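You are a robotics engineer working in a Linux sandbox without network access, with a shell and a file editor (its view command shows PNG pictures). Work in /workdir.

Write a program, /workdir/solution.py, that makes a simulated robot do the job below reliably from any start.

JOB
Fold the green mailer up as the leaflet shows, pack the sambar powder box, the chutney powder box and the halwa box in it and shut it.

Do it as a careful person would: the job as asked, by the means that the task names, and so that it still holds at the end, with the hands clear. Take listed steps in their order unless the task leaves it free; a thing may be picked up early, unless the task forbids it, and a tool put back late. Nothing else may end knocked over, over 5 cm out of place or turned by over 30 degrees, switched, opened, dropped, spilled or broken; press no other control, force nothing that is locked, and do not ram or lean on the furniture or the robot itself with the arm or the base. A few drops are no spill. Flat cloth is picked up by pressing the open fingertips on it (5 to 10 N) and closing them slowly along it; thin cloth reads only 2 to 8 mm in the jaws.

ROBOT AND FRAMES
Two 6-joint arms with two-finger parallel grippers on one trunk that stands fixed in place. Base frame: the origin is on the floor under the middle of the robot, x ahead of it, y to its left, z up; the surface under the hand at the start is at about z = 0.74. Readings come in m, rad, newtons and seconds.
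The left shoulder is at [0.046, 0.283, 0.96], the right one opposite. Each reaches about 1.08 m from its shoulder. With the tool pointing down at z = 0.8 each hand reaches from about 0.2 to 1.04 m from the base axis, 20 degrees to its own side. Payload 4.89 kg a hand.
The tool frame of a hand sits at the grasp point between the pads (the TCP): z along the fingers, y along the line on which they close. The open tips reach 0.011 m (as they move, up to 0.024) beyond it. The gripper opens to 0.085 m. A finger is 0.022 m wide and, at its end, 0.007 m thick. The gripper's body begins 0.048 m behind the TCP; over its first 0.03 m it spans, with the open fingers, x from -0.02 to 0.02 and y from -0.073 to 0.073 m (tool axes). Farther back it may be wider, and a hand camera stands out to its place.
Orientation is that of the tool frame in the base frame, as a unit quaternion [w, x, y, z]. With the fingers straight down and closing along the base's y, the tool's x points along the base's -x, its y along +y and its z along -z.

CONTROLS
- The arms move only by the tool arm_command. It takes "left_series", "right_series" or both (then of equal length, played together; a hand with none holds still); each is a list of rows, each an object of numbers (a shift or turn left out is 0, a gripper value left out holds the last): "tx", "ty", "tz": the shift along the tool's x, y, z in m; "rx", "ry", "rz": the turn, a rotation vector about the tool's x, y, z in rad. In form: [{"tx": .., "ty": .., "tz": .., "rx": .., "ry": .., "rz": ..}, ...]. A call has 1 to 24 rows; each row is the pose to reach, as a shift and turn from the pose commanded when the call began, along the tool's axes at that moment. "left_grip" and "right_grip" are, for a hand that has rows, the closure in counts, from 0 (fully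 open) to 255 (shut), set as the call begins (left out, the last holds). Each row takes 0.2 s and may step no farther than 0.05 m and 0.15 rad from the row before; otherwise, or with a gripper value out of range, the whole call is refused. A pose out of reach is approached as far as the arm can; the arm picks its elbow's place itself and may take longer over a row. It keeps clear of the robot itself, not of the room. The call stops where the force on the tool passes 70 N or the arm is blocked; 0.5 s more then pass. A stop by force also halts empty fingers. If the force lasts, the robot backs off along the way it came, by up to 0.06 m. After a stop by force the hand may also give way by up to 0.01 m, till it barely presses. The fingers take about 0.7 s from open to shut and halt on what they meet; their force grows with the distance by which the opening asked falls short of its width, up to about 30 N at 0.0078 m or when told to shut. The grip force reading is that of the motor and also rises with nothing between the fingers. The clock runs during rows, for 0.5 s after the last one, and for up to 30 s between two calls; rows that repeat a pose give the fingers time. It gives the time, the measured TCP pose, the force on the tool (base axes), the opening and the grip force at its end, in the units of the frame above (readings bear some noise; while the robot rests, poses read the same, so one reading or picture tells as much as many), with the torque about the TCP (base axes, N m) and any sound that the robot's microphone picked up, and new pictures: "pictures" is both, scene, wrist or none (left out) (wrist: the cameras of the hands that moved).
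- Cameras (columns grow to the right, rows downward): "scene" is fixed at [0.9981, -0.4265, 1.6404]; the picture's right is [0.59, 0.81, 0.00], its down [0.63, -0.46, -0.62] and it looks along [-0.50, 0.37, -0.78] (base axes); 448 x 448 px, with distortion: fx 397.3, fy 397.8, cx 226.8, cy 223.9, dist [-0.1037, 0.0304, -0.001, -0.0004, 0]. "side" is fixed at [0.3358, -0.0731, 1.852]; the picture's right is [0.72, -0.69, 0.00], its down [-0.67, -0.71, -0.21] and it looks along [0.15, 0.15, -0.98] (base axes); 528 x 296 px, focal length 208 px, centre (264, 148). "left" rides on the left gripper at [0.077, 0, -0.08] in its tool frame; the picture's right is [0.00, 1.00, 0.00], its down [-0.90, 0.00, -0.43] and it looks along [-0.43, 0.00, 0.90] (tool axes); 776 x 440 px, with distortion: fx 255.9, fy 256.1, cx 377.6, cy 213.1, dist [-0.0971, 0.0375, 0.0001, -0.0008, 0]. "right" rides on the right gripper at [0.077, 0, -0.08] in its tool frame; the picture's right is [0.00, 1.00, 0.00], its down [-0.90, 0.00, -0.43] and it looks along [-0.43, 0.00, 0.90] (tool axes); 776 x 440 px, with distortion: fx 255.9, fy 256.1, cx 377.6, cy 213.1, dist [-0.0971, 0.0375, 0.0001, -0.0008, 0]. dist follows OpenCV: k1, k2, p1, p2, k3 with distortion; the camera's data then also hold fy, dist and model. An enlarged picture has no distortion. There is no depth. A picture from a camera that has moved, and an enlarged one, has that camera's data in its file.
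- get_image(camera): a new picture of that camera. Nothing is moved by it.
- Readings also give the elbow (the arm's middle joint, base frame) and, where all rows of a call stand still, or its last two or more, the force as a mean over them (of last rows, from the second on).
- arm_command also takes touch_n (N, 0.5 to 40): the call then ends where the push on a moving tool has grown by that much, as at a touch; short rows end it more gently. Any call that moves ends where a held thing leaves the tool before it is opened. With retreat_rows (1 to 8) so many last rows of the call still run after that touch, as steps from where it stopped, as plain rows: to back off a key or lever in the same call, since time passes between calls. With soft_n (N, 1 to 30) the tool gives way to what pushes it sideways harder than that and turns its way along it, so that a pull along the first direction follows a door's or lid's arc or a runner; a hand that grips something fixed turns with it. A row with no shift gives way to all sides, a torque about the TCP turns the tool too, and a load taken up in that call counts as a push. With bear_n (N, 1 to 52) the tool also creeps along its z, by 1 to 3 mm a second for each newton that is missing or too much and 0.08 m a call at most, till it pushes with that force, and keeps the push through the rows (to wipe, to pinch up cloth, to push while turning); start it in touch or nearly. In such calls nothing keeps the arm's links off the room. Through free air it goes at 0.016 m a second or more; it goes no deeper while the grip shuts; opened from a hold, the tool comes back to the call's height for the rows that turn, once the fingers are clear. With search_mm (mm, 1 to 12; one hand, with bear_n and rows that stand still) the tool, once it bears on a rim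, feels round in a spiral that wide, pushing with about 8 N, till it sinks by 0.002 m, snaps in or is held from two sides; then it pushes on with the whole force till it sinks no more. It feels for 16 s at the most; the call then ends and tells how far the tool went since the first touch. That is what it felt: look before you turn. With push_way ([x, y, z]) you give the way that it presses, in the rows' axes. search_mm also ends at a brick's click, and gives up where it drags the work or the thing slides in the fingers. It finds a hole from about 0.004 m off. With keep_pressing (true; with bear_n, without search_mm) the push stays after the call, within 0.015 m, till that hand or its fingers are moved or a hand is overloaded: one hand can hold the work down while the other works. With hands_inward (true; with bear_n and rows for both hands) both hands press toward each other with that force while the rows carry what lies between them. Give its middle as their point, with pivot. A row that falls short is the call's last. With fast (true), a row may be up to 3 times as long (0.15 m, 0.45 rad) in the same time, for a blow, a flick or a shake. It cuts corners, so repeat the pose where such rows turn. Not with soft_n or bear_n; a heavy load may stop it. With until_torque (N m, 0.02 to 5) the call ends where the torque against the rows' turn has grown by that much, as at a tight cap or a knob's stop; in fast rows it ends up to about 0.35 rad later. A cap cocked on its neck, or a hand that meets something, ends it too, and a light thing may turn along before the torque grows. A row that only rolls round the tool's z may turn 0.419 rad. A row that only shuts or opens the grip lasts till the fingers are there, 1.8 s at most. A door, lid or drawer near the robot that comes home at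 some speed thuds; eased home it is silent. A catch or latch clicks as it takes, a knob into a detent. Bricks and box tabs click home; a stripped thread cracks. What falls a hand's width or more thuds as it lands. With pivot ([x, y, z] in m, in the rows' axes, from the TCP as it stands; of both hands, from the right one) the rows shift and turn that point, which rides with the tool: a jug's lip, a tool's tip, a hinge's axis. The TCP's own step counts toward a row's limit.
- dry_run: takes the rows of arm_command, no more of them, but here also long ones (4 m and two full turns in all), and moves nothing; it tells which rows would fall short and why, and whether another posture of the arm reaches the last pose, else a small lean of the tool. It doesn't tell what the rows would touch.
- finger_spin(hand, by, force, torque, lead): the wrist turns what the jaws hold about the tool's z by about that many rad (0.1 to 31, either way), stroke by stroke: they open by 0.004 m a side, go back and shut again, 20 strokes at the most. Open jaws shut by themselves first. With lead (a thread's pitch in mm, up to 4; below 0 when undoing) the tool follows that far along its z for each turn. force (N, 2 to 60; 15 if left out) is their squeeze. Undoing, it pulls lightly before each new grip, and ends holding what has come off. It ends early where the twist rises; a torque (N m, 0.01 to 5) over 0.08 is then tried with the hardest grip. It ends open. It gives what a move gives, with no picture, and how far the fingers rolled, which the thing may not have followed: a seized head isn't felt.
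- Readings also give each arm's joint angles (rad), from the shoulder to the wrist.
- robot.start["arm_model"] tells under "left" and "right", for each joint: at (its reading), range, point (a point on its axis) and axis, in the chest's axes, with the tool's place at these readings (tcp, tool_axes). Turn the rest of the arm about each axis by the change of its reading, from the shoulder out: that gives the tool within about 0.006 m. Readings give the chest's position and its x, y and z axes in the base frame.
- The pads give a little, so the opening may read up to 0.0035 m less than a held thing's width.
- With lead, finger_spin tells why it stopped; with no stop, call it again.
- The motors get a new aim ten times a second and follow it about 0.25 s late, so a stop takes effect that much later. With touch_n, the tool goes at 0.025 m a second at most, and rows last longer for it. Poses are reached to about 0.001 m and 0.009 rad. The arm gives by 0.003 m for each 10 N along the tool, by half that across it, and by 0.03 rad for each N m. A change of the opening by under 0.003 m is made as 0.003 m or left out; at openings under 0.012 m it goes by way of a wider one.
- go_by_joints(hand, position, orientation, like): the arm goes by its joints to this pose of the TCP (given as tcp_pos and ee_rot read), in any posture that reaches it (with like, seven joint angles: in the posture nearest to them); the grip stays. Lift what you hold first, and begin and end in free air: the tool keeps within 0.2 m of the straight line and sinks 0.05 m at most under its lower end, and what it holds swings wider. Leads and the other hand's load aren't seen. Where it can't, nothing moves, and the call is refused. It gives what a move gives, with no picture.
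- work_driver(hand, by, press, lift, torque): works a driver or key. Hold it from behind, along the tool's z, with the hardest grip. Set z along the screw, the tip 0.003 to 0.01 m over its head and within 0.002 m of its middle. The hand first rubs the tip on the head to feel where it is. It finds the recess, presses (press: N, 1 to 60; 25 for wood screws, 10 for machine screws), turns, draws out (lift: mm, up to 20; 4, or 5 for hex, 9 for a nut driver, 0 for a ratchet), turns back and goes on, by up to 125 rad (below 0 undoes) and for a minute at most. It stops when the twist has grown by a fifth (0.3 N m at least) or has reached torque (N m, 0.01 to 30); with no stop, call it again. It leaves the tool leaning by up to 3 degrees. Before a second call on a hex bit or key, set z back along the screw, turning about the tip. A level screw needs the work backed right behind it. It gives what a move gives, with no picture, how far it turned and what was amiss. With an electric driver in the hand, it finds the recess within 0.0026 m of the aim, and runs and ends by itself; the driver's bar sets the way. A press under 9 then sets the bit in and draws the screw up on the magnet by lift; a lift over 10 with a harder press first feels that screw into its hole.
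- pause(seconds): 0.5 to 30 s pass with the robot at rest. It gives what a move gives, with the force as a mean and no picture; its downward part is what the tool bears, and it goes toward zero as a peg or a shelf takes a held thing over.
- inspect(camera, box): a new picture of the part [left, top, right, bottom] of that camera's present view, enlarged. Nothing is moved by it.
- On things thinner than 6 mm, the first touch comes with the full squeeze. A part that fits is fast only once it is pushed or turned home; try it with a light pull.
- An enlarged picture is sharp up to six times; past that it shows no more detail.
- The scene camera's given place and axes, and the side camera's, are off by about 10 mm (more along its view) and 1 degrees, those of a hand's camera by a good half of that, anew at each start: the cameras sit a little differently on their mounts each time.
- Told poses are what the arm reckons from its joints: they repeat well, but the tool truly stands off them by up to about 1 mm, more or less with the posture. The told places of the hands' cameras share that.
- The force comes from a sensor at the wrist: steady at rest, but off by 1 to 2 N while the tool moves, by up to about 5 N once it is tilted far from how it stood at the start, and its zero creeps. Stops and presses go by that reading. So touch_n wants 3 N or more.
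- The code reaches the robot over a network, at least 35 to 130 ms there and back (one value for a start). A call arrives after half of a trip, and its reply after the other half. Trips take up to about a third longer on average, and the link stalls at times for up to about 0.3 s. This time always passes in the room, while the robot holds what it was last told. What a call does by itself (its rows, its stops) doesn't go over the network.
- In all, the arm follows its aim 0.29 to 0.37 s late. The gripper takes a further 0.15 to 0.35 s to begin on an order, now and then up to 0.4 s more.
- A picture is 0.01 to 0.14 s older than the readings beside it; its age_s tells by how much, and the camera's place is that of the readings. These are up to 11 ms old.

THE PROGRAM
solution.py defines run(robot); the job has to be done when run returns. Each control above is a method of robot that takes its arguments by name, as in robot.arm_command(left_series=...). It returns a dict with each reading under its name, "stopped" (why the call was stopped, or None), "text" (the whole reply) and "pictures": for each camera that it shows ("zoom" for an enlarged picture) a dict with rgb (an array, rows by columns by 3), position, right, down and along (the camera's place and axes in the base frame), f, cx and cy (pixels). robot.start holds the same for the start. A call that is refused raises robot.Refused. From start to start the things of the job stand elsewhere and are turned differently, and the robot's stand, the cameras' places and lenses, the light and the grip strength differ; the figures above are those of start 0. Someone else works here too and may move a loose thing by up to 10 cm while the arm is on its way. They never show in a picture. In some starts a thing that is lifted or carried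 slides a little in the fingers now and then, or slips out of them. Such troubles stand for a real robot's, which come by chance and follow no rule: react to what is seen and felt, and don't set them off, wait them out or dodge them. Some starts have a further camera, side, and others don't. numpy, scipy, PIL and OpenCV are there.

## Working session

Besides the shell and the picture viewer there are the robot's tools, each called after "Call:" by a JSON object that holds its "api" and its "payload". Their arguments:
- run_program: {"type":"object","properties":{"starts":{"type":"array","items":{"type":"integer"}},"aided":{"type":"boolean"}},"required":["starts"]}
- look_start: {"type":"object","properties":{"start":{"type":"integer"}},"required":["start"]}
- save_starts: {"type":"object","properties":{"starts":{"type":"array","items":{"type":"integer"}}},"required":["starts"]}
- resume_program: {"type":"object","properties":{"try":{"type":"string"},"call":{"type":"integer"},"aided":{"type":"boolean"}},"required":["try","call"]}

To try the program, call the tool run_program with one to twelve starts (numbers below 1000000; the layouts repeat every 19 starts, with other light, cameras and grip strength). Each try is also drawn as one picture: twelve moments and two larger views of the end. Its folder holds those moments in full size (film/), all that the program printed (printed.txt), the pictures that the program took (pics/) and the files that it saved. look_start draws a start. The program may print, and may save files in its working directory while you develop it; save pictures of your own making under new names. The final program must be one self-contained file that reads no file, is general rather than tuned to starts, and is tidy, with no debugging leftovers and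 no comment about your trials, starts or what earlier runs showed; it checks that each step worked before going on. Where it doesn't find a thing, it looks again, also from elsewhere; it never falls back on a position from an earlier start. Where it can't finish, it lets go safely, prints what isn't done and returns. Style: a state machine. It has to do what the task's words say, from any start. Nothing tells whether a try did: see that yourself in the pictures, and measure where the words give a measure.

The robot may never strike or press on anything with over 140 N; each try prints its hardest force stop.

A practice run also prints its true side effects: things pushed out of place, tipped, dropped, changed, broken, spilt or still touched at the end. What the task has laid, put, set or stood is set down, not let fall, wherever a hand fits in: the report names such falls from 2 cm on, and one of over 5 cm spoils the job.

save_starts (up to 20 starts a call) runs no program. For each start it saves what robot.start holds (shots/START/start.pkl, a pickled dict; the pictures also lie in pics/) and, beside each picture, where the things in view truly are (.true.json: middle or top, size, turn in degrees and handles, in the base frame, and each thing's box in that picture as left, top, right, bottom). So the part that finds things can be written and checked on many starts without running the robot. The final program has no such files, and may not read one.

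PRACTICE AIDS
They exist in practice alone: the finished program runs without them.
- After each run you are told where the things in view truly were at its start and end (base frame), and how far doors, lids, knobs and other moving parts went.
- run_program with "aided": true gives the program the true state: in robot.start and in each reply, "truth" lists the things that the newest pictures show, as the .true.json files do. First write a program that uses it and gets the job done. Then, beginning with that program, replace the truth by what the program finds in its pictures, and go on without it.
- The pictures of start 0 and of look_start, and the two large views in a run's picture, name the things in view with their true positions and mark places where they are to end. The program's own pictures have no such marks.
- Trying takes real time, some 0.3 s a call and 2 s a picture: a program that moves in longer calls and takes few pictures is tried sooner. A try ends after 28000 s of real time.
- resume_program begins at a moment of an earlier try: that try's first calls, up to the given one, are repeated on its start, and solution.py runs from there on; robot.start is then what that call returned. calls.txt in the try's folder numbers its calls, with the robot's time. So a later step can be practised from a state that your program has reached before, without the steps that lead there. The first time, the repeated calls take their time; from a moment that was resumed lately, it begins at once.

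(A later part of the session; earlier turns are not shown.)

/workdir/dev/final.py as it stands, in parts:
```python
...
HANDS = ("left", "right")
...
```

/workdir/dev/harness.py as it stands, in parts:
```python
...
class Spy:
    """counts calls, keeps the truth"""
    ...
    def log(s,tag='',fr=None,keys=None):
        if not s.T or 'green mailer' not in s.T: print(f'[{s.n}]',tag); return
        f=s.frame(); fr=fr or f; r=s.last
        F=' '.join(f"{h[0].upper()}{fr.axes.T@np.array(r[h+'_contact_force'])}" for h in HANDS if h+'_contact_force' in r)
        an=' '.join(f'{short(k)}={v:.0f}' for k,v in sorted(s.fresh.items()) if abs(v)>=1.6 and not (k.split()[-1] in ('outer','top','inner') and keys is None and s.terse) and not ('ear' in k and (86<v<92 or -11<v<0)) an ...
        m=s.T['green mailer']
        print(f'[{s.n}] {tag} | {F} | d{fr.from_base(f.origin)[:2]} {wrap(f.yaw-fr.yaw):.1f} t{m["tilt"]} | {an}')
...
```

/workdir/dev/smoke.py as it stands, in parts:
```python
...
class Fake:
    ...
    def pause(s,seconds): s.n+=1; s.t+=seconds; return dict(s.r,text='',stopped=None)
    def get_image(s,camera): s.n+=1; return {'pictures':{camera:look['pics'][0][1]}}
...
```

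View /workdir/dev/v.png

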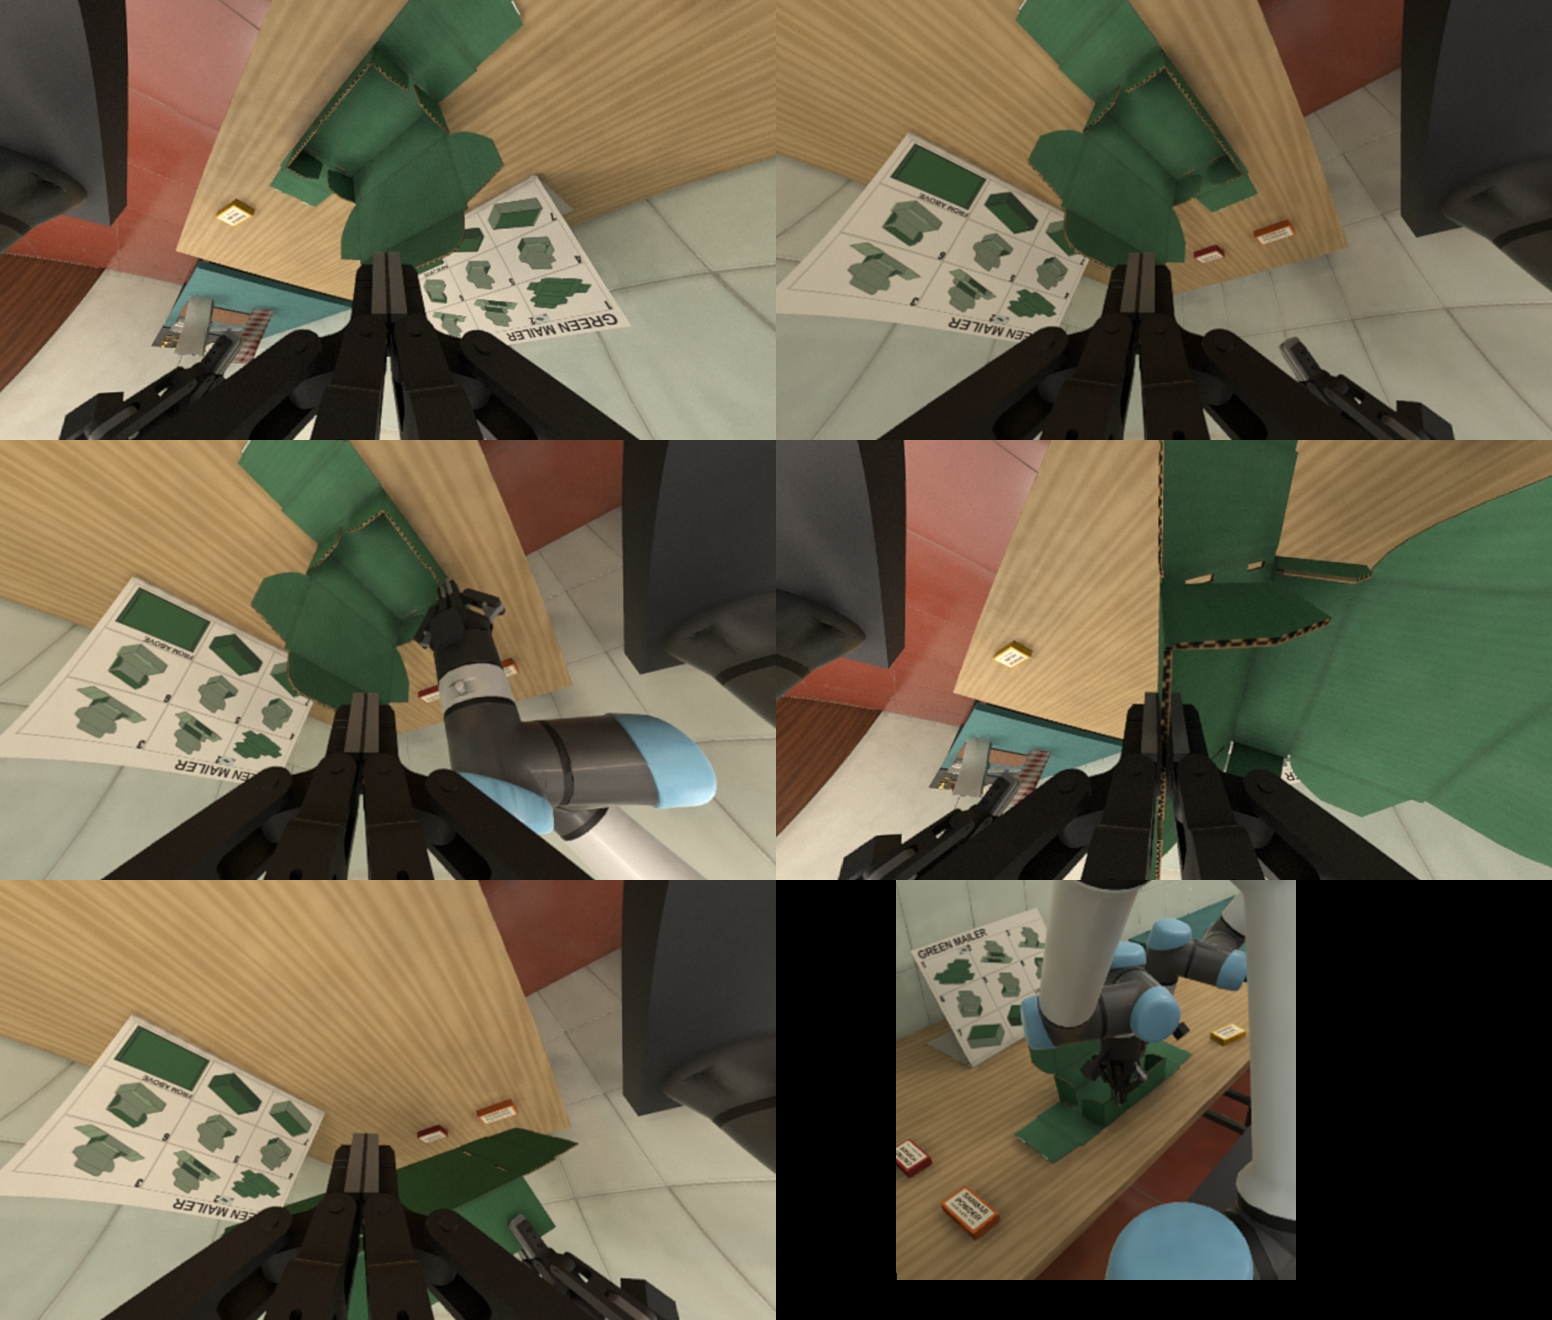

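```bash
cd /workdir && cat dev/harness.py | head -150; cat dev/mk.sh; cat dev/t4.py; cat dev/out.sh
```

```text
import glob, pickle, time, json, os
for _f in sorted(glob.glob('/workdir/src/*.py')): exec(compile(open(_f).read(),_f,'exec'))
np.set_printoptions(precision=1,suppress=True,linewidth=220)
TN={'front wall':'front','back wall':'back','lid':'lid','tuck flap':'tuck'}
TC={'front':(0,-91.8),'back':(0,92),'lid':(0,182.3),'tuck':(0,269.1)}
for _s,_k in SIDES.items():
    for a,b,c in (('front ear','front ear',(132,-90.8)),('back ear','back ear',(132,90.7)),('lid wing','wing',(120.5,183.3)),('outer wall','outer',(140,0)),('wall top','top',(174.9,0)),('inner wall','inner',(209.2,0))):
        TN[f'{_s} {a}']=f'{_s} {b}'; TC[f'{_s} {b}']=(_k*c[0],c[1])
def short(n): return ''.join(w[0] for w in n.split()).upper() if ' ' in n else n
class Spy:
    """counts calls, keeps the truth"""
    def __init__(s,robot,n0=0):
        s.r=robot; s.last={}; s.fresh={}; s.start=robot.start; s.Refused=robot.Refused; s.n=n0; s.T={}; s.ALL={}; s.ang={}; s.take(robot.start); s.t0=time.time(); s.quiet=True; s.terse=n0>=110
    def take(s,r):
        s.last={**s.last,**r}
        if r.get('truth'):
            s.T={t['name']:t for t in r['truth']}
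            s.ALL.update(s.T)
            s.fresh={TN[t['name'][13:]]:t['now'] for t in r['truth'] if 'now' in t}
            s.ang.update(s.fresh)
    def __getattr__(s,k):
        f=getattr(s.r,k)
        def g(**kw):
            r=f(**kw); s.n+=1; s.take(r)
            if r.get('stopped') and 'touch_n' not in kw and not ('left the tool' in r['stopped'] and s.quiet): print('  !! call',s.n,r['stopped'][:260])
            for h in HANDS:
                q=r.get(h+'_joint angles')
                if q and h+'_series' in kw and (abs(q[6])>2.95 or q[3]<0.25 or q[3]>2.75 or q[4]<-1.05 or q[4]>4.65 or abs(q[5]-1.57)>1.3): print('  jj call',s.n,h,q)
            for l in r.get('text','').split('\n'):
                if 'short' in l or 'sound' in l or 'click' in l or 'thud' in l or 'heard' in l: print('  ~~ call',s.n,l[:200])
            return r
        return g
    def frame(s):
        m=s.T['green mailer']; A=[(0,0)]; B=[m['centre'][:2]]
        for n,t in s.T.items():
            if 'now' not in t: continue
            k=TN[n[13:]]; ch=[]; c=k
            while c!='base': ch.append(c); c=PANELS[c][0]
            if all(c in s.fresh for c in ch):
                A.append(on_panel(s.fresh,k,*TC[k],1.5)[0][:2]/1000); B.append(t['centre'][:2])
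        A=np.array(A);B=np.array(B)
        if len(A)<3: return Frame(*m['centre'][:2],m['yaw'])
        a=A-A.mean(0);b=B-B.mean(0)
        th=np.degrees(np.arctan2((a[:,0]*b[:,1]-a[:,1]*b[:,0]).sum(),(a*b).sum()))
        return Frame(*(B.mean(0)-turn('z',th)[:2,:2]@A.mean(0)),th)
    def log(s,tag='',fr=None,keys=None):
        if not s.T or 'green mailer' not in s.T: print(f'[{s.n}]',tag); return
        f=s.frame(); fr=fr or f; r=s.last
        F=' '.join(f"{h[0].upper()}{fr.axes.T@np.array(r[h+'_contact_force'])}" for h in HANDS if h+'_contact_force' in r)
        an=' '.join(f'{short(k)}={v:.0f}' for k,v in sorted(s.fresh.items()) if abs(v)>=1.6 and not (k.split()[-1] in ('outer','top','inner') and keys is None and s.terse) and not ('ear' in k and (86<v<92 or -11<v<0)) and (keys is None or any(q in k for q in keys)))
        m=s.T['green mailer']
        print(f'[{s.n}] {tag} | {F} | d{fr.from_base(f.origin)[:2]} {wrap(f.yaw-fr.yaw):.1f} t{m["tilt"]} | {an}')
def dev(robot,n0=0,state=None,cheat=False):
    R=Spy(robot,n0); R.terse=False
    if 'left_tcp_pos' not in R.start: R.start=R.pause(seconds=0.5)
    class Dev(Job):
        def note(s,t):
            R.terse=len(s.locked)>=10
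            if s.frame is None: print(t)
            else: R.log(t,s.frame)
        def views(s,*hands):
            s.arms.rest(); out=[]; fresh={}; T={}
            for h in hands:
                p=s.arms.picture(h); v=View(p,s.mounts[h]); v.hand=h; v.n=R.n; v.pic=p; out.append(v)
                fresh.update(getattr(R,'fresh',{})); T.update(R.T)
            R.fresh=fresh; R.T=T
            if len(hands)==1 and s.frame and len(s.locked)>=10: pickle.dump(dict(pics=[(v.hand,v.pic) for v in out],mounts=s.mounts,T=R.T,frame=vars(s.frame)),open(f'box{R.n:03d}.pkl','wb'))
            return out
        def dump(s,views,**k):
            pickle.dump(dict(pics=[(v.hand,v.pic) for v in views],mounts=s.mounts,T=R.T,ang=dict(R.ang),**k),open(f'look{R.n:03d}.pkl','wb'))
        def measure(s,views):
            before=(vars(s.frame),dict(s.angles),set(s.locked)); unsure=dict(s.unsure); ok=super().measure(views)
            tf=R.frame() if 'green mailer' in R.T else None
            s.dump(views,before=before,unsure=unsure,tf=tf and vars(tf))
            o=' '.join(f"{short(k)}={v:.0f}"+(f"({R.fresh[k]:.0f})" if k in getattr(R,'fresh',{}) and abs(v-R.fresh[k])>1.5 else '' if k in getattr(R,'fresh',{}) else '?') for k,v in s.angles.items() if k not in s.locked)
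            e=f'err{s.frame.from_base(tf.origin)[:2]} {wrap(tf.yaw-s.frame.yaw):.1f}' if tf else ''
            print(f"[{R.n}] look{len(views)} {'' if ok else 'FAILED'} q{LAST[0]:.2f} {s.frame.x:.3f} {s.frame.y:.3f} {s.frame.yaw:.0f} {e} {o}")
            if cheat and tf: s.frame=tf; s.angles.update({k:v for k,v in R.fresh.items() if k in s.angles}); ok=True
            return ok
        def save(s,name):
            pickle.dump(dict(frame=s.frame and vars(s.frame),angles=s.angles,locked=s.locked,boxes={k:vars(b) for k,b in s.boxes.items()},table=s.table and vars(s.table),mounts=s.mounts,unsure=s.unsure,astray=s.astray,state=name),open(f'state{R.n:03d}.pkl','wb'))
        def load(s,path):
            d=pickle.load(open(path,'rb')); F=lambda v:Frame(v['x'],v['y'],v['yaw'])
            s.frame=F(d['frame']); s.angles=d['angles']; s.locked=d['locked']; s.boxes={k:F(b) for k,b in d['boxes'].items()}; s.mounts=d['mounts']; s.unsure=d['unsure'] if isinstance(d.get('unsure'),dict) else dict.fromkeys(d.get('unsure',()),0.); s.astray=d.get('astray',set())
            s.table=Table.__new__(Table); vars(s.table).update(d['table']); return d['state']
        def see_tray(s):
            r=super().see_tray(); s.truth_boxes(); return r
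        def truth_boxes(s):
            print('   ',*[f"{n} {s.frame.from_base(t['centre'])} {wrap(2*(t['yaw']+90-s.frame.yaw))/2:.0f} t{t.get('tilt')}" for n in BOXES for k,t in R.ALL.items() if k.startswith(n)])
        def pic(s,box=(100,120,370,390),cam='scene'): R.inspect(camera=cam,box=list(box))
    def wrapstate(name):
        def f(s):
            print(f'== {name} at call {R.n}, {R.last.get("time",0):.0f} s'); s.save(name)
            if name in getattr(s,'stop',()): raise SystemExit
            return getattr(Job,name)(s)
        setattr(Dev,name,f)
    for n in STATES: wrapstate(n)
    class DevArms(Arms):
        def move(s,ways,*a,**k):
            r=super().move(ways,*a,**k)
            for h in ways:
                p,ax=s.pose(h); e=np.linalg.norm(p-s.aim[h][0])*1000; f=np.linalg.norm(s.force(h)); er=np.degrees(Rotation.from_matrix(ax.T@s.aim[h][1]).magnitude())
                if e>3+f/1.5 or er>2+f/8: print(f'  SHORT call {R.n} {h} {e:.0f} mm {er:.0f} deg',R.last[h+'_joint angles'])
            return r
    j=Dev(DevArms(R))
    if state: j.first=j.load(glob.glob(f'/workdir/runs/{state}*/state{n0:03d}.pkl')[0])
    return R,j
LAST=[0]
_fit=fit_shape
def fit_shape(*a,**k):
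    r=_fit(*a,**k); LAST[0]=r[1]; return r
def guarded(f):
    def run(robot):
        import sys,traceback; out=sys.stdout; sys.stdout=open('log.txt','w',buffering=1)
        try: f(robot)
        except SystemExit: print('EXIT')
        except Trouble as e:
            import traceback; print('TROUBLE',e,[f'{x.name}:{x.lineno}' for x in traceback.extract_tb(e.__traceback__)][2:])
        except Exception: print(traceback.format_exc()[-700:])
        sys.stdout.close(); sys.stdout=out
    return run
#!/bin/bash
cat > /workdir/solution.py <<EOT
exec(open('/workdir/dev/harness.py').read())
$(cat /workdir/dev/$1.py)
EOT
@guarded
def run(robot):
    R,j=dev(robot); j.run()
#!/bin/bash
d=$(ls -d /workdir/runs/${3:-}* | tail -1); echo $d; cut -c1-${2:-200} $d/log.txt | head -${1:-120}
```

View /workdir/runs/063_start223/film/09_457s.png

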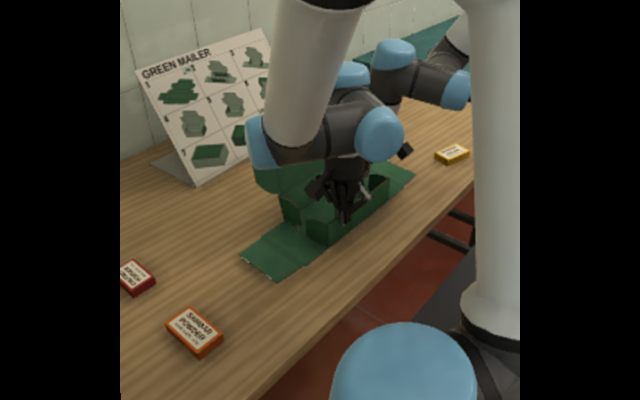

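```bash
cd /workdir && cat > dev/peek.py <<'E'
@guarded
def run(robot):
    R=Spy(robot,0); r=R.pause(seconds=0.5)
    R.get_image(camera='scene'); R.get_image(camera='right'); R.log('peek')
    R.get_image(camera='left'); R.log('peek')
    for h in HANDS: print(h,r[h+'_tcp_pos'],r[h+'_ee_rot'],r[h+'_contact_force'],r[h+'_finger_gap'],r[h+'_joint angles'])
    for k,t in R.ALL.items(): print(k,t['centre'],t.get('now'),t.get('yaw'),t.get('tilt'))
E
bash dev/mk.sh peek
```

```text
(no output)
```

Call:
{"api": "resume_program", "payload": {"try": "063_start223", "call": 216, "aided": true}}

```text
start 223: the program ran to its end; ended at 425 s after 4 calls; force stops 0; side effects: parcel front is still touched; picture: runs/064_start223/film.png
truly, at the start (base frame, m): green mailer middle [0.414, -0.079, 0.741], turned -83.0 degrees; sambar powder box middle [0.382, 0.271, 0.75], turned 118.0 degrees; green mailer inside top [0.418, -0.078, 0.743], turned -83.0 degrees; chutney powder box middle [0.63, 0.188, 0.75], turned 42.0 degrees; halwa box middle [0.382, -0.38, 0.75], turned -105.0 degrees; green mailer right inner wall middle [0.44, -0.286, 0.741], turned to 0.0 degrees (shut 90.0, open 0.0); green mailer right wall top middle [0.436, -0.252, 0.741], turned to 0.0 degrees (shut 90.0, open 0.0); green mailer right back ear middle [0.521, -0.199, 0.741], turned to 0.0 degrees (shut 90.0, open 0.0); green mailer right outer wall middle [0.432, -0.218, 0.741], turned to -0.0 degrees (shut 90.0, open 0.0); green mailer right lid wing middle [0.611, -0.176, 0.741], turned to 0.0 degrees (shut 90.0, open 0.0); green mailer left lid wing middle [0.582, 0.063, 0.741], turned to 0.0 degrees (shut 90.0, open 0.0); green mailer left back ear middle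 [0.488, 0.063, 0.741], turned to 0.0 degrees (shut 90.0, open 0.0); green mailer right front ear middle [0.341, -0.221, 0.741], turned to -0.0 degrees (shut 90.0, open 0.0); green mailer left inner wall middle [0.389, 0.129, 0.741], turned to 0.0 degrees (shut 90.0, open 0.0); green mailer left wall top middle [0.393, 0.095, 0.741], turned to 0.0 degrees (shut 90.0, open 0.0); green mailer left outer wall middle [0.397, 0.06, 0.741], turned to -0.0 degrees (shut 90.0, open 0.0)
truly, at the end (base frame, m): green mailer middle [0.468, 0.003, 0.742], turned -91.0 degrees; sambar powder box middle [0.438, 0.406, 0.75], turned 180.0 degrees; green mailer inside top [0.472, 0.003, 0.743], turned -91.0 degrees; chutney powder box middle [0.627, 0.405, 0.75], turned 0.0 degrees; halwa box middle [0.382, -0.38, 0.75], turned -105.0 degrees; green mailer left front ear middle [0.436, 0.109, 0.772], turned to 88.8 degrees (shut 90.0, open 0.0); green mailer front wall middle [0.407, 0.004, 0.773], turned to 89.3 degrees (shut 90.0, open 0.0); green mailer right inner wall middle [0.465, -0.206, 0.742], turned to 0.2 degrees (shut 90.0, open 0.0); green mailer right wall top middle [0.465, -0.172, 0.742], turned to -0.0 degrees (shut 90.0, open 0.0); green mailer left back ear middle [0.506, 0.108, 0.774], turned to 89.4 degrees (shut 90.0, open 0.0); green mailer left outer wall middle [0.47, 0.143, 0.742], turned to 0.5 degrees (shut 90.0, open 0.0); green mailer right outer wall middle [0.466, -0.137, 0.742], turned to 0.1 degrees (shut 90.0, open 0.0); green mailer back wall middle [0.532, 0.002, 0.773], turned to 84.2 degrees (shut 90.0, open 0.0); green mailer left wall top middle [0.47, 0.178, 0.742], turned to 1.0 degrees (shut 90.0, open 0.0); green mailer left lid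 wing middle [0.538, 0.122, 0.864], turned to 0.4 degrees (shut 90.0, open 0.0); green mailer lid middle [0.537, 0.002, 0.863], turned to 4.3 degrees (shut 90.0, open 0.0)
truly, parts that move: green mailer right inner wall turns from 90 (shut) to 0 (open) degrees: 0 at the start, 0 to 0.3 on the way, 0.2 at the end; green mailer right wall top turns from 90 (shut) to 0 (open) degrees: 0 at the start, -0.2 to 0 on the way, -0 at the end; green mailer right back ear turns from 90 (shut) to 0 (open) degrees: 0 at the start, -13 to 150.7 on the way, 87.8 at the end; green mailer right outer wall turns from 90 (shut) to 0 (open) degrees: -0 at the start, -0 to 0.1 on the way, 0.1 at the end; green mailer right lid wing turns from 90 (shut) to 0 (open) degrees: 0 at the start, 0 to 0.3 on the way, 0.3 at the end; green mailer left lid wing turns from 90 (shut) to 0 (open) degrees: 0 at the start, 0 to 0.4 on the way, 0.4 at the end; green mailer left back ear turns from 90 (shut) to 0 (open) degrees: 0 at the start, -30.7 to 152.6 on the way, 89.4 at the end; green mailer right front ear turns from 90 (shut) to 0 (open) degrees: -0 at the start, -22.3 to 150.8 on the way, 88.5 at the end
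```

```bash
cd /workdir && cat runs/064_start223/log.txt | cut -c1-250; ls runs/064_start223/pics; cat runs/064_start223/calls.txt | tail -8
```

```text
[3] peek | L[-0.3  0.5  0.1] R[ 0.3 -1.8  0.8] | d[0. 0.] 0.0 t0 | back=84 front=89 lid=4
[4] peek | L[-0.3  0.5  0.1] R[ 0.3 -1.8  0.8] | d[0. 0.] 0.0 t0 | back=84 front=89 lid=4
left [0.4075, 0.0644, 0.8043] [0.057, 0.71, 0.7, -0.053] [0.5, 0.3, 0.1] 0.0027 [0.454, 0.323, 0.0, 2.234, 2.628, 1.431, -1.126]
right [0.4626, -0.2652, 0.7856] [0.041, -0.005, 0.953, 0.299] [-1.8, -0.3, 0.8] 0.0 [-0.314, 0.309, 0.0, 2.489, 2.672, 0.969, -0.363]
green mailer [0.468, 0.003, 0.742] None -91.0 0
sambar powder box [0.438, 0.406, 0.75] None 180.0 0
Traceback (most recent call last):
  File "<string>", line 115, in run
  File "solution.py", line 8, in run
    for k,t in R.ALL.items(): print(k,t['centre'],t.get('now'),t.get('yaw'),t.get('tilt'))
                                      ~^^^^^^^^^^
KeyError: 'centre'

257_scene.json
257_scene.png
258_right.json
258_right.png
259_left.json
259_left.png
213 417.2 s pause
214 419.0 s arm_command
215 421.9 s arm_command
216 423.5 s arm_command
217 424.5 s pause
218 424.6 s get_image
219 424.7 s get_image
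220 424.8 s get_image
```

```bash
cd /workdir && grep -h "upright" runs/05[0-9]*/log.txt runs/06[01]*/log.txt 2>/dev/null | cut -c1-170 | head -50; grep -h "wiped" runs/05[0-9]*/log.txt runs/06[01]*/log.txt 2>/dev/null | cut -c1-170 | head -12; sed -n 1,200p src/30_seeing.py
```

```text
[230] upright | L[-0.7 -0.4  0. ] R[ 1.4 -0.4  0.4] | d[-0.6  0.6] -0.1 t0 | back=84 front=90 RI=6 RO=90 RT=6
[261] upright | L[-1.1 -0.2  1.4] R[ 0.8 -0.6 -0.8] | d[ 0.3 -0.6] 0.1 t0 | front=90 LI=6 LO=90 LT=7 RI=86 RO=90 RT=94
[199] upright | L[-0.5 -0.8 -0.1] R[ 1.3 -0.3  0.4] | d[-0.6 -0.1] 0.3 t0 | back=84 front=90 RI=5 RO=90 RT=6
[230] upright | L[-1.  -0.5  0.8] R[ 0.9 -0.9 -0.3] | d[0.7 1.5] -0.2 t0 | front=90 LI=6 LO=90 LT=6 RI=86 RO=90 RT=93
[178] upright | L[-0.8 -0.  -0.1] R[ 0.8 -0.8 -0.3] | d[1.  0.6] 0.3 t0 | back=83 front=90 RI=6 RO=90 RT=7
[210] upright | L[-1.  -0.3 -0.2] R[ 0.6 -0.9 -0.3] | d[2.3 0.5] -0.3 t0 | front=90 LI=6 LO=89 LT=7 RI=86 RO=90 RT=94
[200] upright | L[-0.7 -0.1 -0.2] R[ 0.9 -0.1 -0.2] | d[-0.3  0.8] 0.2 t0 | back=84 front=90 RFE=92 RI=5 RO=90 RT=6
[230] upright | L[ 1.   0.5 -0.1] R[ 1.6 -0.4 -0.9] | d[0.5 0.3] -0.3 t0 | front=90 LI=6 LO=90 LT=6 RI=86 RO=90 RT=94
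[199] upright | L[-0.6 -0.3  0.3] R[ 1.1 -0.1  0. ] | d[1.3 0.9] 0.3 t0 | back=83 front=90 RI=6 RO=90 RT=7
[229] upright | L[-1.1 -0.3 -0.3] R[0.6 0.4 0.4] | d[ 1.6 -0.2] -0.1 t0 | front=90 LI=6 LO=89 LT=7 RI=86 RO=90 RT=93
[199] upright | L[-0.5  1.1  0.8] R[ 2.  -0.6 -0.3] | d[-0.1  1.2] 0.5 t0 | back=84 front=89 RI=6 RO=90 RT=6
[229] upright | L[-1.5 -0.1 -0.8] R[ 1.2 -0.7  0.7] | d[1.4 0.8] -0.1 t0 | front=90 LI=6 LO=90 LT=6 RI=86 RO=90 RT=94
[213] upright | L[-0.  -0.4  3. ] R[ 1.8  1.5 -0.5] | d[-1.4  0.1] 0.0 t0 | back=83 front=90 RI=6 RO=90 RT=6
[243] upright | L[-1.1  0.3  1.3] R[ 0.7  0.7 -0.6] | d[-0.   0.3] 0.0 t0 | front=90 LI=6 LO=90 LT=6 RI=86 RO=90 RT=93
[240] upright | L[-0.3 -0.5  0.5] R[1.1 1.7 1.8] | d[ 0.3 -0. ] 0.1 t0 | back=84 front=90 RI=6 RO=90 RT=7
[271] upright | L[-0.9  0.4  0.6] R[ 1.4  0.9 -0.5] | d[1. 1.] -0.3 t0 | front=90 LI=6 LO=90 LT=6 RI=86 RO=90 RT=93
[221] upright | L[-0.1 -0.8  0.1] R[ 1.5 -0.9  0.8] | d[-0.8  0.3] 0.1 t0 | back=84 front=90 RI=5 RO=90 RT=6
[251] upright | L[-0.5 -0.4  0.1] R[ 0.9 -0.6 -0.3] | d[0.4 1. ] -0.1 t0 | front=90 LI=6 LO=89 LT=6 RI=86 RO=90 RT=94
[218] upright | L[-0.8 -0.1 -0.2] R[ 1.1 -0.3  0.9] | d[0.1 0.1] 0.3 t0 | back=83 front=90 RI=6 RO=90 RT=7
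[248] upright | L[-0.3 -0.2 -0.7] R[1.  0.5 1.2] | d[0.9 0.4] 0.0 t0 | front=90 LI=6 LO=89 LT=7 RI=86 RO=90 RT=93
[232] upright | L[-1.3  0.4  0.1] R[ 1.9 -0.7  0.9] | d[-0.2 -0.1] 0.2 t0 | back=84 front=90 RI=6 RO=90 RT=6
[268] upright | L[-1.6  0.3  1. ] R[ 1.9 -0.7 -0.3] | d[0.4 0.5] -0.3 t0 | front=90 LI=6 LO=90 LT=6 RI=86 RO=90 RT=94
[191] upright | L[-0.8  0.3  0. ] R[1.3 0.5 0.3] | d[0.5 0.1] -0.1 t0 | back=83 front=90 RI=6 RO=90 RT=7
[223] upright | L[-1.7  0.1  0.1] R[ 0.5 -0.3 -0.1] | d[2.3 1.8] -0.5 t0 | front=90 LI=6 LO=89 LT=6 RI=86 RO=90 RT=93
[199] upright | L[-0.7  0.5 -0.2] R[ 0.   0.6 -0.4] | d[-1.   0.2] -0.1 t0 | back=83 front=90 RI=6 RO=90 RT=7
[229] upright | L[-1.6 -0.6  0. ] R[ 0.7 -0.1 -0.9] | d[-0.5  0.5] -0.2 t0 | front=90 LI=6 LO=90 LT=6 RI=86 RO=90 RT=94
[236] upright | L[-0.5  0.5  0.8] R[ 1.2  0.5 -0.6] | d[0.2 0.4] 0.2 t0 | back=84 front=90 RI=6 RO=90 RT=6
[267] upright | L[-0.6  0.4  0.8] R[ 0.6  0.2 -0.9] | d[0.4 0.8] -0.1 t0 | front=90 LI=6 LO=90 LT=6 RI=86 RO=90 RT=94
[217] upright | L[-0.9  0.1  0. ] R[ 1.   0.1 -0.3] | d[-0.6  0.3] 0.3 t0 | back=83 front=90 RI=6 RO=90 RT=6
[250] upright | L[-0.7  0.5 -0.1] R[ 0.9  0.2 -0.2] | d[1.2 1.4] -0.3 t0 | front=90 LI=6 LO=90 LT=6 RI=86 RO=90 RT=94
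[197] upright | L[-0.4 -0.3  0. ] R[ 1.8 -0.6 -0.1] | d[-0.5  1. ] 0.1 t0 | back=83 front=90 RI=6 RO=90 RT=6
[228] upright | L[-0.8 -0.2 -0.6] R[ 0.2 -0.7  1.1] | d[0.7 1.1] -0.4 t0 | front=90 LI=6 LO=90 LT=6 RI=86 RO=90 RT=94
[186] upright | L[-0.2  0.7  0.8] R[ 0.3 -0.4  1. ] | d[-0.6  0.3] 0.4 t0 | back=84 front=90 RI=6 RO=90 RT=6
[217] upright | L[-1.3  0.6  0.1] R[ 0.2  0.  -0.1] | d[0.3 1. ] -0.1 t0 | front=90 LI=6 LO=90 LT=7 RI=86 RO=90 RT=94
[198] upright | L[-1.8  0.8  0.1] R[0.5 0.4 0.3] | d[-0.8  0.5] -0.0 t0 | back=84 front=90 RI=6 RO=90 RT=6
[228] upright | L[-2.9  0.3 -0.3] R[ 1.1 -0.1  0.3] | d[-0.6  0. ] -0.2 t0 | front=90 LI=6 LO=90 LT=6 RI=86 RO=90 RT=93
[179] upright | L[-0.4  0.4  0.7] R[0.3 0.7 1.4] | d[-0.5  0. ] 0.1 t0 | back=84 front=90 RI=5 RO=90 RT=6
[211] upright | L[-0.6  0.9 -0.6] R[0.8 0.4 0.6] | d[0.4 0.4] -0.1 t0 | front=90 LI=6 LO=90 LT=7 RI=86 RO=90 RT=94
[199] upright | L[-0.9 -0.3  0.1] R[ 1.4  0.8 -0.2] | d[-0.4  1.5] 0.5 t0 | back=84 front=90 RI=6 RO=90 RT=6
[229] upright | L[-1.3 -0.4 -0.4] R[ 0.5  0.6 -0.1] | d[1.  0.3] -0.3 t0 | front=90 LI=6 LO=89 LT=7 RI=86 RO=90 RT=94
[231] wiped | L[ 0.9 -0.8 -0.6] R[-0.6  0.1  1.8] | d[-0.4  0.5] 0.2 t0 | back=84 front=90 RI=49 RO=90 RT=90
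[262] wiped | L[ 0.8 -0.2  4. ] R[ 0.1  0.9 -0.9] | d[1.  1.1] -0.4 t0 | front=90 LI=38 LO=90 LT=100 RI=86 RO=90 RT=93
[200] wiped | L[ 0.4 -0.1 -0.9] R[-0.5  0.3  2.6] | d[-0.6  0. ] 0.5 t0 | back=84 front=90 RI=49 RO=90 RT=88
[231] wiped | L[0.4 0.  3.1] R[ 0.  -0.4 -0.9] | d[0.8 1.7] -0.3 t0 | front=90 LI=37 LO=90 LT=99 RI=86 RO=90 RT=93
[179] wiped | L[-0.5  0.5 -0.5] R[ 0.9 -0.8  4.6] | d[0.9 0.9] 0.5 t0 | back=84 front=90 RI=54 RO=90 RT=83
[211] wiped | L[ 0.6 -0.1  2.4] R[-2.  -2.3  2.4] | d[2.2 0.5] -0.4 t0 | front=90 LI=38 LO=90 LT=99 RI=86 RO=90 RT=94
[201] wiped | L[ 0.9 -0.1  0.9] R[-0.7  0.4  2.5] | d[-0.3  1. ] 0.4 t0 | back=84 front=90 RFE=92 RI=46 RO=90 RT=92
[231] wiped | L[3.1 0.3 3.5] R[ 1.2  0.2 -0.1] | d[0.5 1.7] -0.6 t0 | front=90 LI=37 LO=90 LT=100 RI=86 RO=90 RT=94
[200] wiped | L[ 0.5  0.3 -0.2] R[-0.7 -0.3  2.6] | d[1.2 1.2] 0.5 t0 | back=84 front=90 RI=50 RO=90 RT=88
[230] wiped | L[ 0.5 -0.6  2.7] R[ 0.5  0.8 -0.1] | d[ 1.5 -0. ] -0.2 t0 | front=90 LI=40 LO=90 LT=99 RI=86 RO=90 RT=93
[200] wiped | L[-0.1  1.   0.3] R[ 0.1 -0.6  3.6] | d[0.  1.4] 0.3 t0 | back=84 front=89 RI=49 RO=90 RT=89
[230] wiped | L[ 0.1 -0.2  2.3] R[-0.1  1.3  0.3] | d[2.1 1.7] -0.7 t0 | front=89 LI=38 LO=90 LT=100 RI=86 RO=90 RT=94
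# ---------------------------------------------------------------- pictures

GREEN = 0.12                            # least greenness of the mailer's card
MOUNT_SPREAD = np.array([6.0, 6.0, 6.0, 0.7, 0.7, 0.7])     # mm and degrees


def greenness(rgb):
    return (rgb[..., 1] - np.maximum(rgb[..., 0], rgb[..., 2])) / (rgb[..., 1] + 10.0)


def chroma(rgb):
    """(redness, yellowness), which do not change with the brightness."""
    level = np.log(rgb + 10.0)
    return level[..., :2] - level[..., 1:]


def is_robot(rgb):
    """The colours of the grippers and arms: dark grey or light blue."""
    warmth = chroma(rgb).sum(-1)
    return (greenness(rgb) < GREEN) & ((warmth < -0.25) | (warmth < 0.22) & (rgb.max(-1) < 75))


def grid(*axes):
    return np.stack(np.meshgrid(*axes, indexing="ij"), -1)


class View:
    """A picture and its camera; the mount is the camera's offset from its told place."""

    def __init__(self, picture, mount):
        self.rgb = cv2.GaussianBlur(np.asarray(picture["rgb"], np.float32), (0, 0), 0.6)
        self.place = np.array(picture["position"], float)
        self.axes = np.column_stack([picture["right"], picture["down"], picture["along"]])
        self.focal = np.array([picture["f"], picture.get("fy", picture["f"])])
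        self.centre = np.array([picture["cx"], picture["cy"]]) - 0.5
        self.lens = picture.get("dist", np.zeros(5))
        self.mount = mount

    def camera(self):
        return (self.place + self.axes @ self.mount[:3] / 1000.0,
                self.axes @ cv2.Rodrigues(np.radians(self.mount[3:]))[0])

    def project(self, points):
        place, axes = self.camera()
        seen = (points - place) @ axes
        x, y = np.moveaxis(np.clip(seen[..., :2] / np.maximum(seen[..., 2:], 1e-6), -2.2, 2.2), -1, 0)
        k1, k2, p1, p2, k3 = self.lens
        r2 = np.minimum(x * x + y * y, 4.8)
        gain = 1 + r2 * (k1 + r2 * (k2 + r2 * k3))
        bent = np.stack([x * gain + 2 * p1 * x * y + p2 * (r2 + 2 * x * x),
                         y * gain + 2 * p2 * x * y + p1 * (r2 + 2 * y * y)], -1)
        return bent * self.focal + self.centre

    def sample(self, pixels):
        """The colours at these pixels; black outside the picture."""
        colours = [map_coordinates(self.rgb[..., k], [pixels[..., 1], pixels[..., 0]], order=1) for k in range(3)]
        return np.stack(colours, -1)

    def colours(self, points):
        return self.sample(self.project(points))

    @cached_property
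    def rays(self):
        """A coarse bundle of rays, and for each how much it speaks for card."""
        place, axes = self.camera()
        rays = unit(grid(span(-1.7, 1.7, 0.024), span(-0.95, 0.95, 0.024), [1.0]).reshape(-1, 3)) @ axes.T
        rgb = self.colours(place + rays)
        useful = ~is_robot(rgb) & (rays[:, 2] < 0.1)
        return rays[useful], np.where(greenness(rgb[useful]) > GREEN, 1.0, -1.0)


# ---------------------------------------------------------------- finding the mailer

CHART_SIZE, CHART_ORIGIN = np.array([500, 440]), np.array([250.0, 135.0])


def make_charts():
    """For each panel, a mask of it in the flat blank, at 1 mm a pixel."""
    charts = np.zeros((len(PANELS), *CHART_SIZE[::-1]), np.uint8)
    for chart, (_, _, _, outline) in zip(charts, PANELS.values()):
        cv2.fillPoly(chart, [np.round(outline + CHART_ORIGIN).astype(np.int32)], 1)
    return charts.astype(bool)


def make_rim():
    """Points along the panels' outlines: panel, place, outward direction, and whether it is a cut edge."""
    rim = []
    for index, (name, (_, _, _, outline)) in enumerate(PANELS.items()):
        creases = [(point, axis) for key, (parent, point, axis, _) in PANELS.items() if parent and name in (key, parent)]
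        corners = np.array(outline, float)
        sense = np.sign(cv2.contourArea(corners.astype(np.float32), True))
        for start, end in zip(corners, np.roll(corners, -1, 0)):
            count = max(1, round(np.linalg.norm(end - start) / 6.0))
            outward = sense * unit(end - start)[::-1] * (1, -1)
            for share in (np.arange(count) + 0.5) / count:
                spot = start + (end - start) * share
                cut = all(abs((spot - point) @ np.abs(axis[::-1])) > 0.5 for point, axis in creases)
                rim.append((index, (*spot, CARD / 2), (*outward, 0.0), cut))
    return [np.array(column) for column in zip(*rim)]


CHARTS = make_charts()
RIM_PANEL, RIM_PLACE, RIM_OUTWARD, RIM_CUT = make_rim()


class Shape:
    """The mailer at a place on the table, with given crease angles."""

    def __init__(self, frame, angles):
        self.frame, self.angles = frame, angles
        placed = place_panels(angles).values()
        self.turns = np.array([frame.axes @ axes for axes, _ in placed])
        self.shifts = frame.to_base([shift for _, shift in placed])

    def directions(self, panels, vectors):
        return np.einsum("nij,nj->ni", self.turns[panels], vectors)

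    def points(self, panels, spots):
        return self.shifts[panels] + self.directions(panels, spots) / 1000.0

    def first_hit(self, eye, rays):
        """How far (mm) each ray goes till it meets card."""
        nearest = np.full(len(rays), np.inf)
        for chart, axes, shift in zip(CHARTS, self.turns, self.shifts):
            start, way = (eye - shift) @ axes * 1000.0, rays @ axes
            far = (CARD / 2 - start[2]) / (way[:, 2] + 1e-9)
            spot = np.clip(start[:2] + far[:, None] * way[:, :2] + CHART_ORIGIN + 0.5, 0, CHART_SIZE - 1).astype(int)
            hit = (far > 0) & chart[spot[:, 1], spot[:, 0]]
            nearest[hit] = np.minimum(nearest[hit], far[hit])
        return nearest

    def votes(self, views):
        """By how many the green rays outnumber the others among those that meet this shape."""
        return sum(view.rays[1][np.isfinite(self.first_hit(view.camera()[0], view.rays[0]))].sum() for view in views)

    def edges(self, view, reach):
        """The rim points that a view should show, each with the edge found within reach (pixels) of it."""
        eye = view.camera()[0]
        facing = self.turns[RIM_PANEL, :, 2]
        tilt = np.sum(unit(eye - self.points(RIM_PANEL, RIM_PLACE)) * facing, -1)
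        spots = RIM_PLACE + np.sign(tilt)[:, None] * UP * CARD / 2
        points, outward = self.points(RIM_PANEL, spots), self.directions(RIM_PANEL, RIM_OUTWARD)
        rays, far = unit(points - eye), np.linalg.norm(points - eye, axis=-1) * 1000.0
        aside = unit(np.cross(rays, np.cross(outward, facing)))
        aside *= np.sign(np.sum(aside * outward, -1))[:, None]
        behind = self.first_hit(eye, unit(points + 0.005 * aside - eye))
        brown = RIM_CUT & (np.sum(rays * outward, -1) < -0.45) & (behind > far + 15)
        shown = (np.abs(tilt) > 0.2) & (self.first_hit(eye, rays) > far - 3) & (np.isinf(behind) | brown)
        pixels = view.project(points[shown])
        along = view.project((points + 0.001 * np.cross(outward, facing))[shown]) - pixels
        normals = unit(along[:, ::-1] * (1, -1) + 1e-9)
        normals *= np.sign(np.sum(normals * (view.project((points + 0.001 * aside)[shown]) - pixels), -1))[:, None]
        offsets, found, hidden = find_edges(view, pixels, normals, reach)
        keep = np.flatnonzero(shown)[found]
        targets = (pixels + offsets[:, None] * normals)[found]
        return RIM_PANEL[keep], spots[keep], targets, normals[found], np.count_nonzero(found | ~hidden)


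def find_edges(view, pixels, normals, reach):
    """Search along each normal for the place where green ends: offset, found, hidden."""
    steps = np.arange(-reach - 4.0, reach + 11.1, 0.5)
    rgb = view.sample(pixels[:, None] + steps[None, :, None] * normals[:, None])
    green, tone, robot = greenness(rgb), rgb[..., 1] - rgb[..., 0], is_robot(rgb)

    def moved(values, by):
        return values[..., 8 + by:len(steps) - 22 + by]

    fall = moved(tone, -2) - moved(tone, 2)
    good = ((moved(green, -5) > GREEN) & (moved(green, -5) - moved(green, 3) > 0.1)
            & ~(moved(robot, 5) & moved(robot, 20)) & (fall > 3.0))
    good[:, 1:-1] &= (fall[:, 1:-1] >= fall[:, :-2]) & (fall[:, 1:-1] >= fall[:, 2:])
    good[:, [0, -1]] = False
    best = np.argmax(good * np.sqrt(np.abs(fall)) * np.exp(-(moved(steps, 0) / reach) ** 2), -1).clip(1)
    before, peak, after = (fall[np.arange(len(fall)), best + k] for k in (-1, 0, 1))
    fine = (after - before) / np.maximum(2 * (2 * peak - before - after), 1e-6)
    return steps[8 + best] + 0.5 * fine, good.any(-1), robot.mean(-1) > 0.3


def fit_shape(views, shape, free=(), mounts=()):
    """Lay the shape's edges on those in the pictures; gives the shape and the share of edges that agree.

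    The place is fitted, with the crease angles named in free and, in place, the given camera mounts.
    """
    count = 3 + len(free)

    def unpack(state):
        for mount, values in zip(mounts, state[count:].reshape(-1, 6)):
            mount[:] = values
        bent = {name: shape.angles.get(name, 0.0) + by for name, by in zip(free, state[3:count])}
        return Shape(shape.frame.moved(*state[:3]), {**shape.angles, **bent})

    def misfit(state, matches):
        moved = unpack(state)
        return np.concatenate([np.sum((view.project(moved.points(panels, spots)) - targets) * normals, -1)
                               for view, (panels, spots, targets, normals, _) in zip(views, matches)])

    state = np.r_[np.zeros(count), np.ravel(mounts)]
    spread = np.r_[30.0, 30.0, 15.0, np.full(len(free), 2.0), np.tile(MOUNT_SPREAD, len(mounts))]
    for reach in (14, 10, 6, 4, 3):
        matches = [unpack(state).edges(view, reach) for view in views]
```

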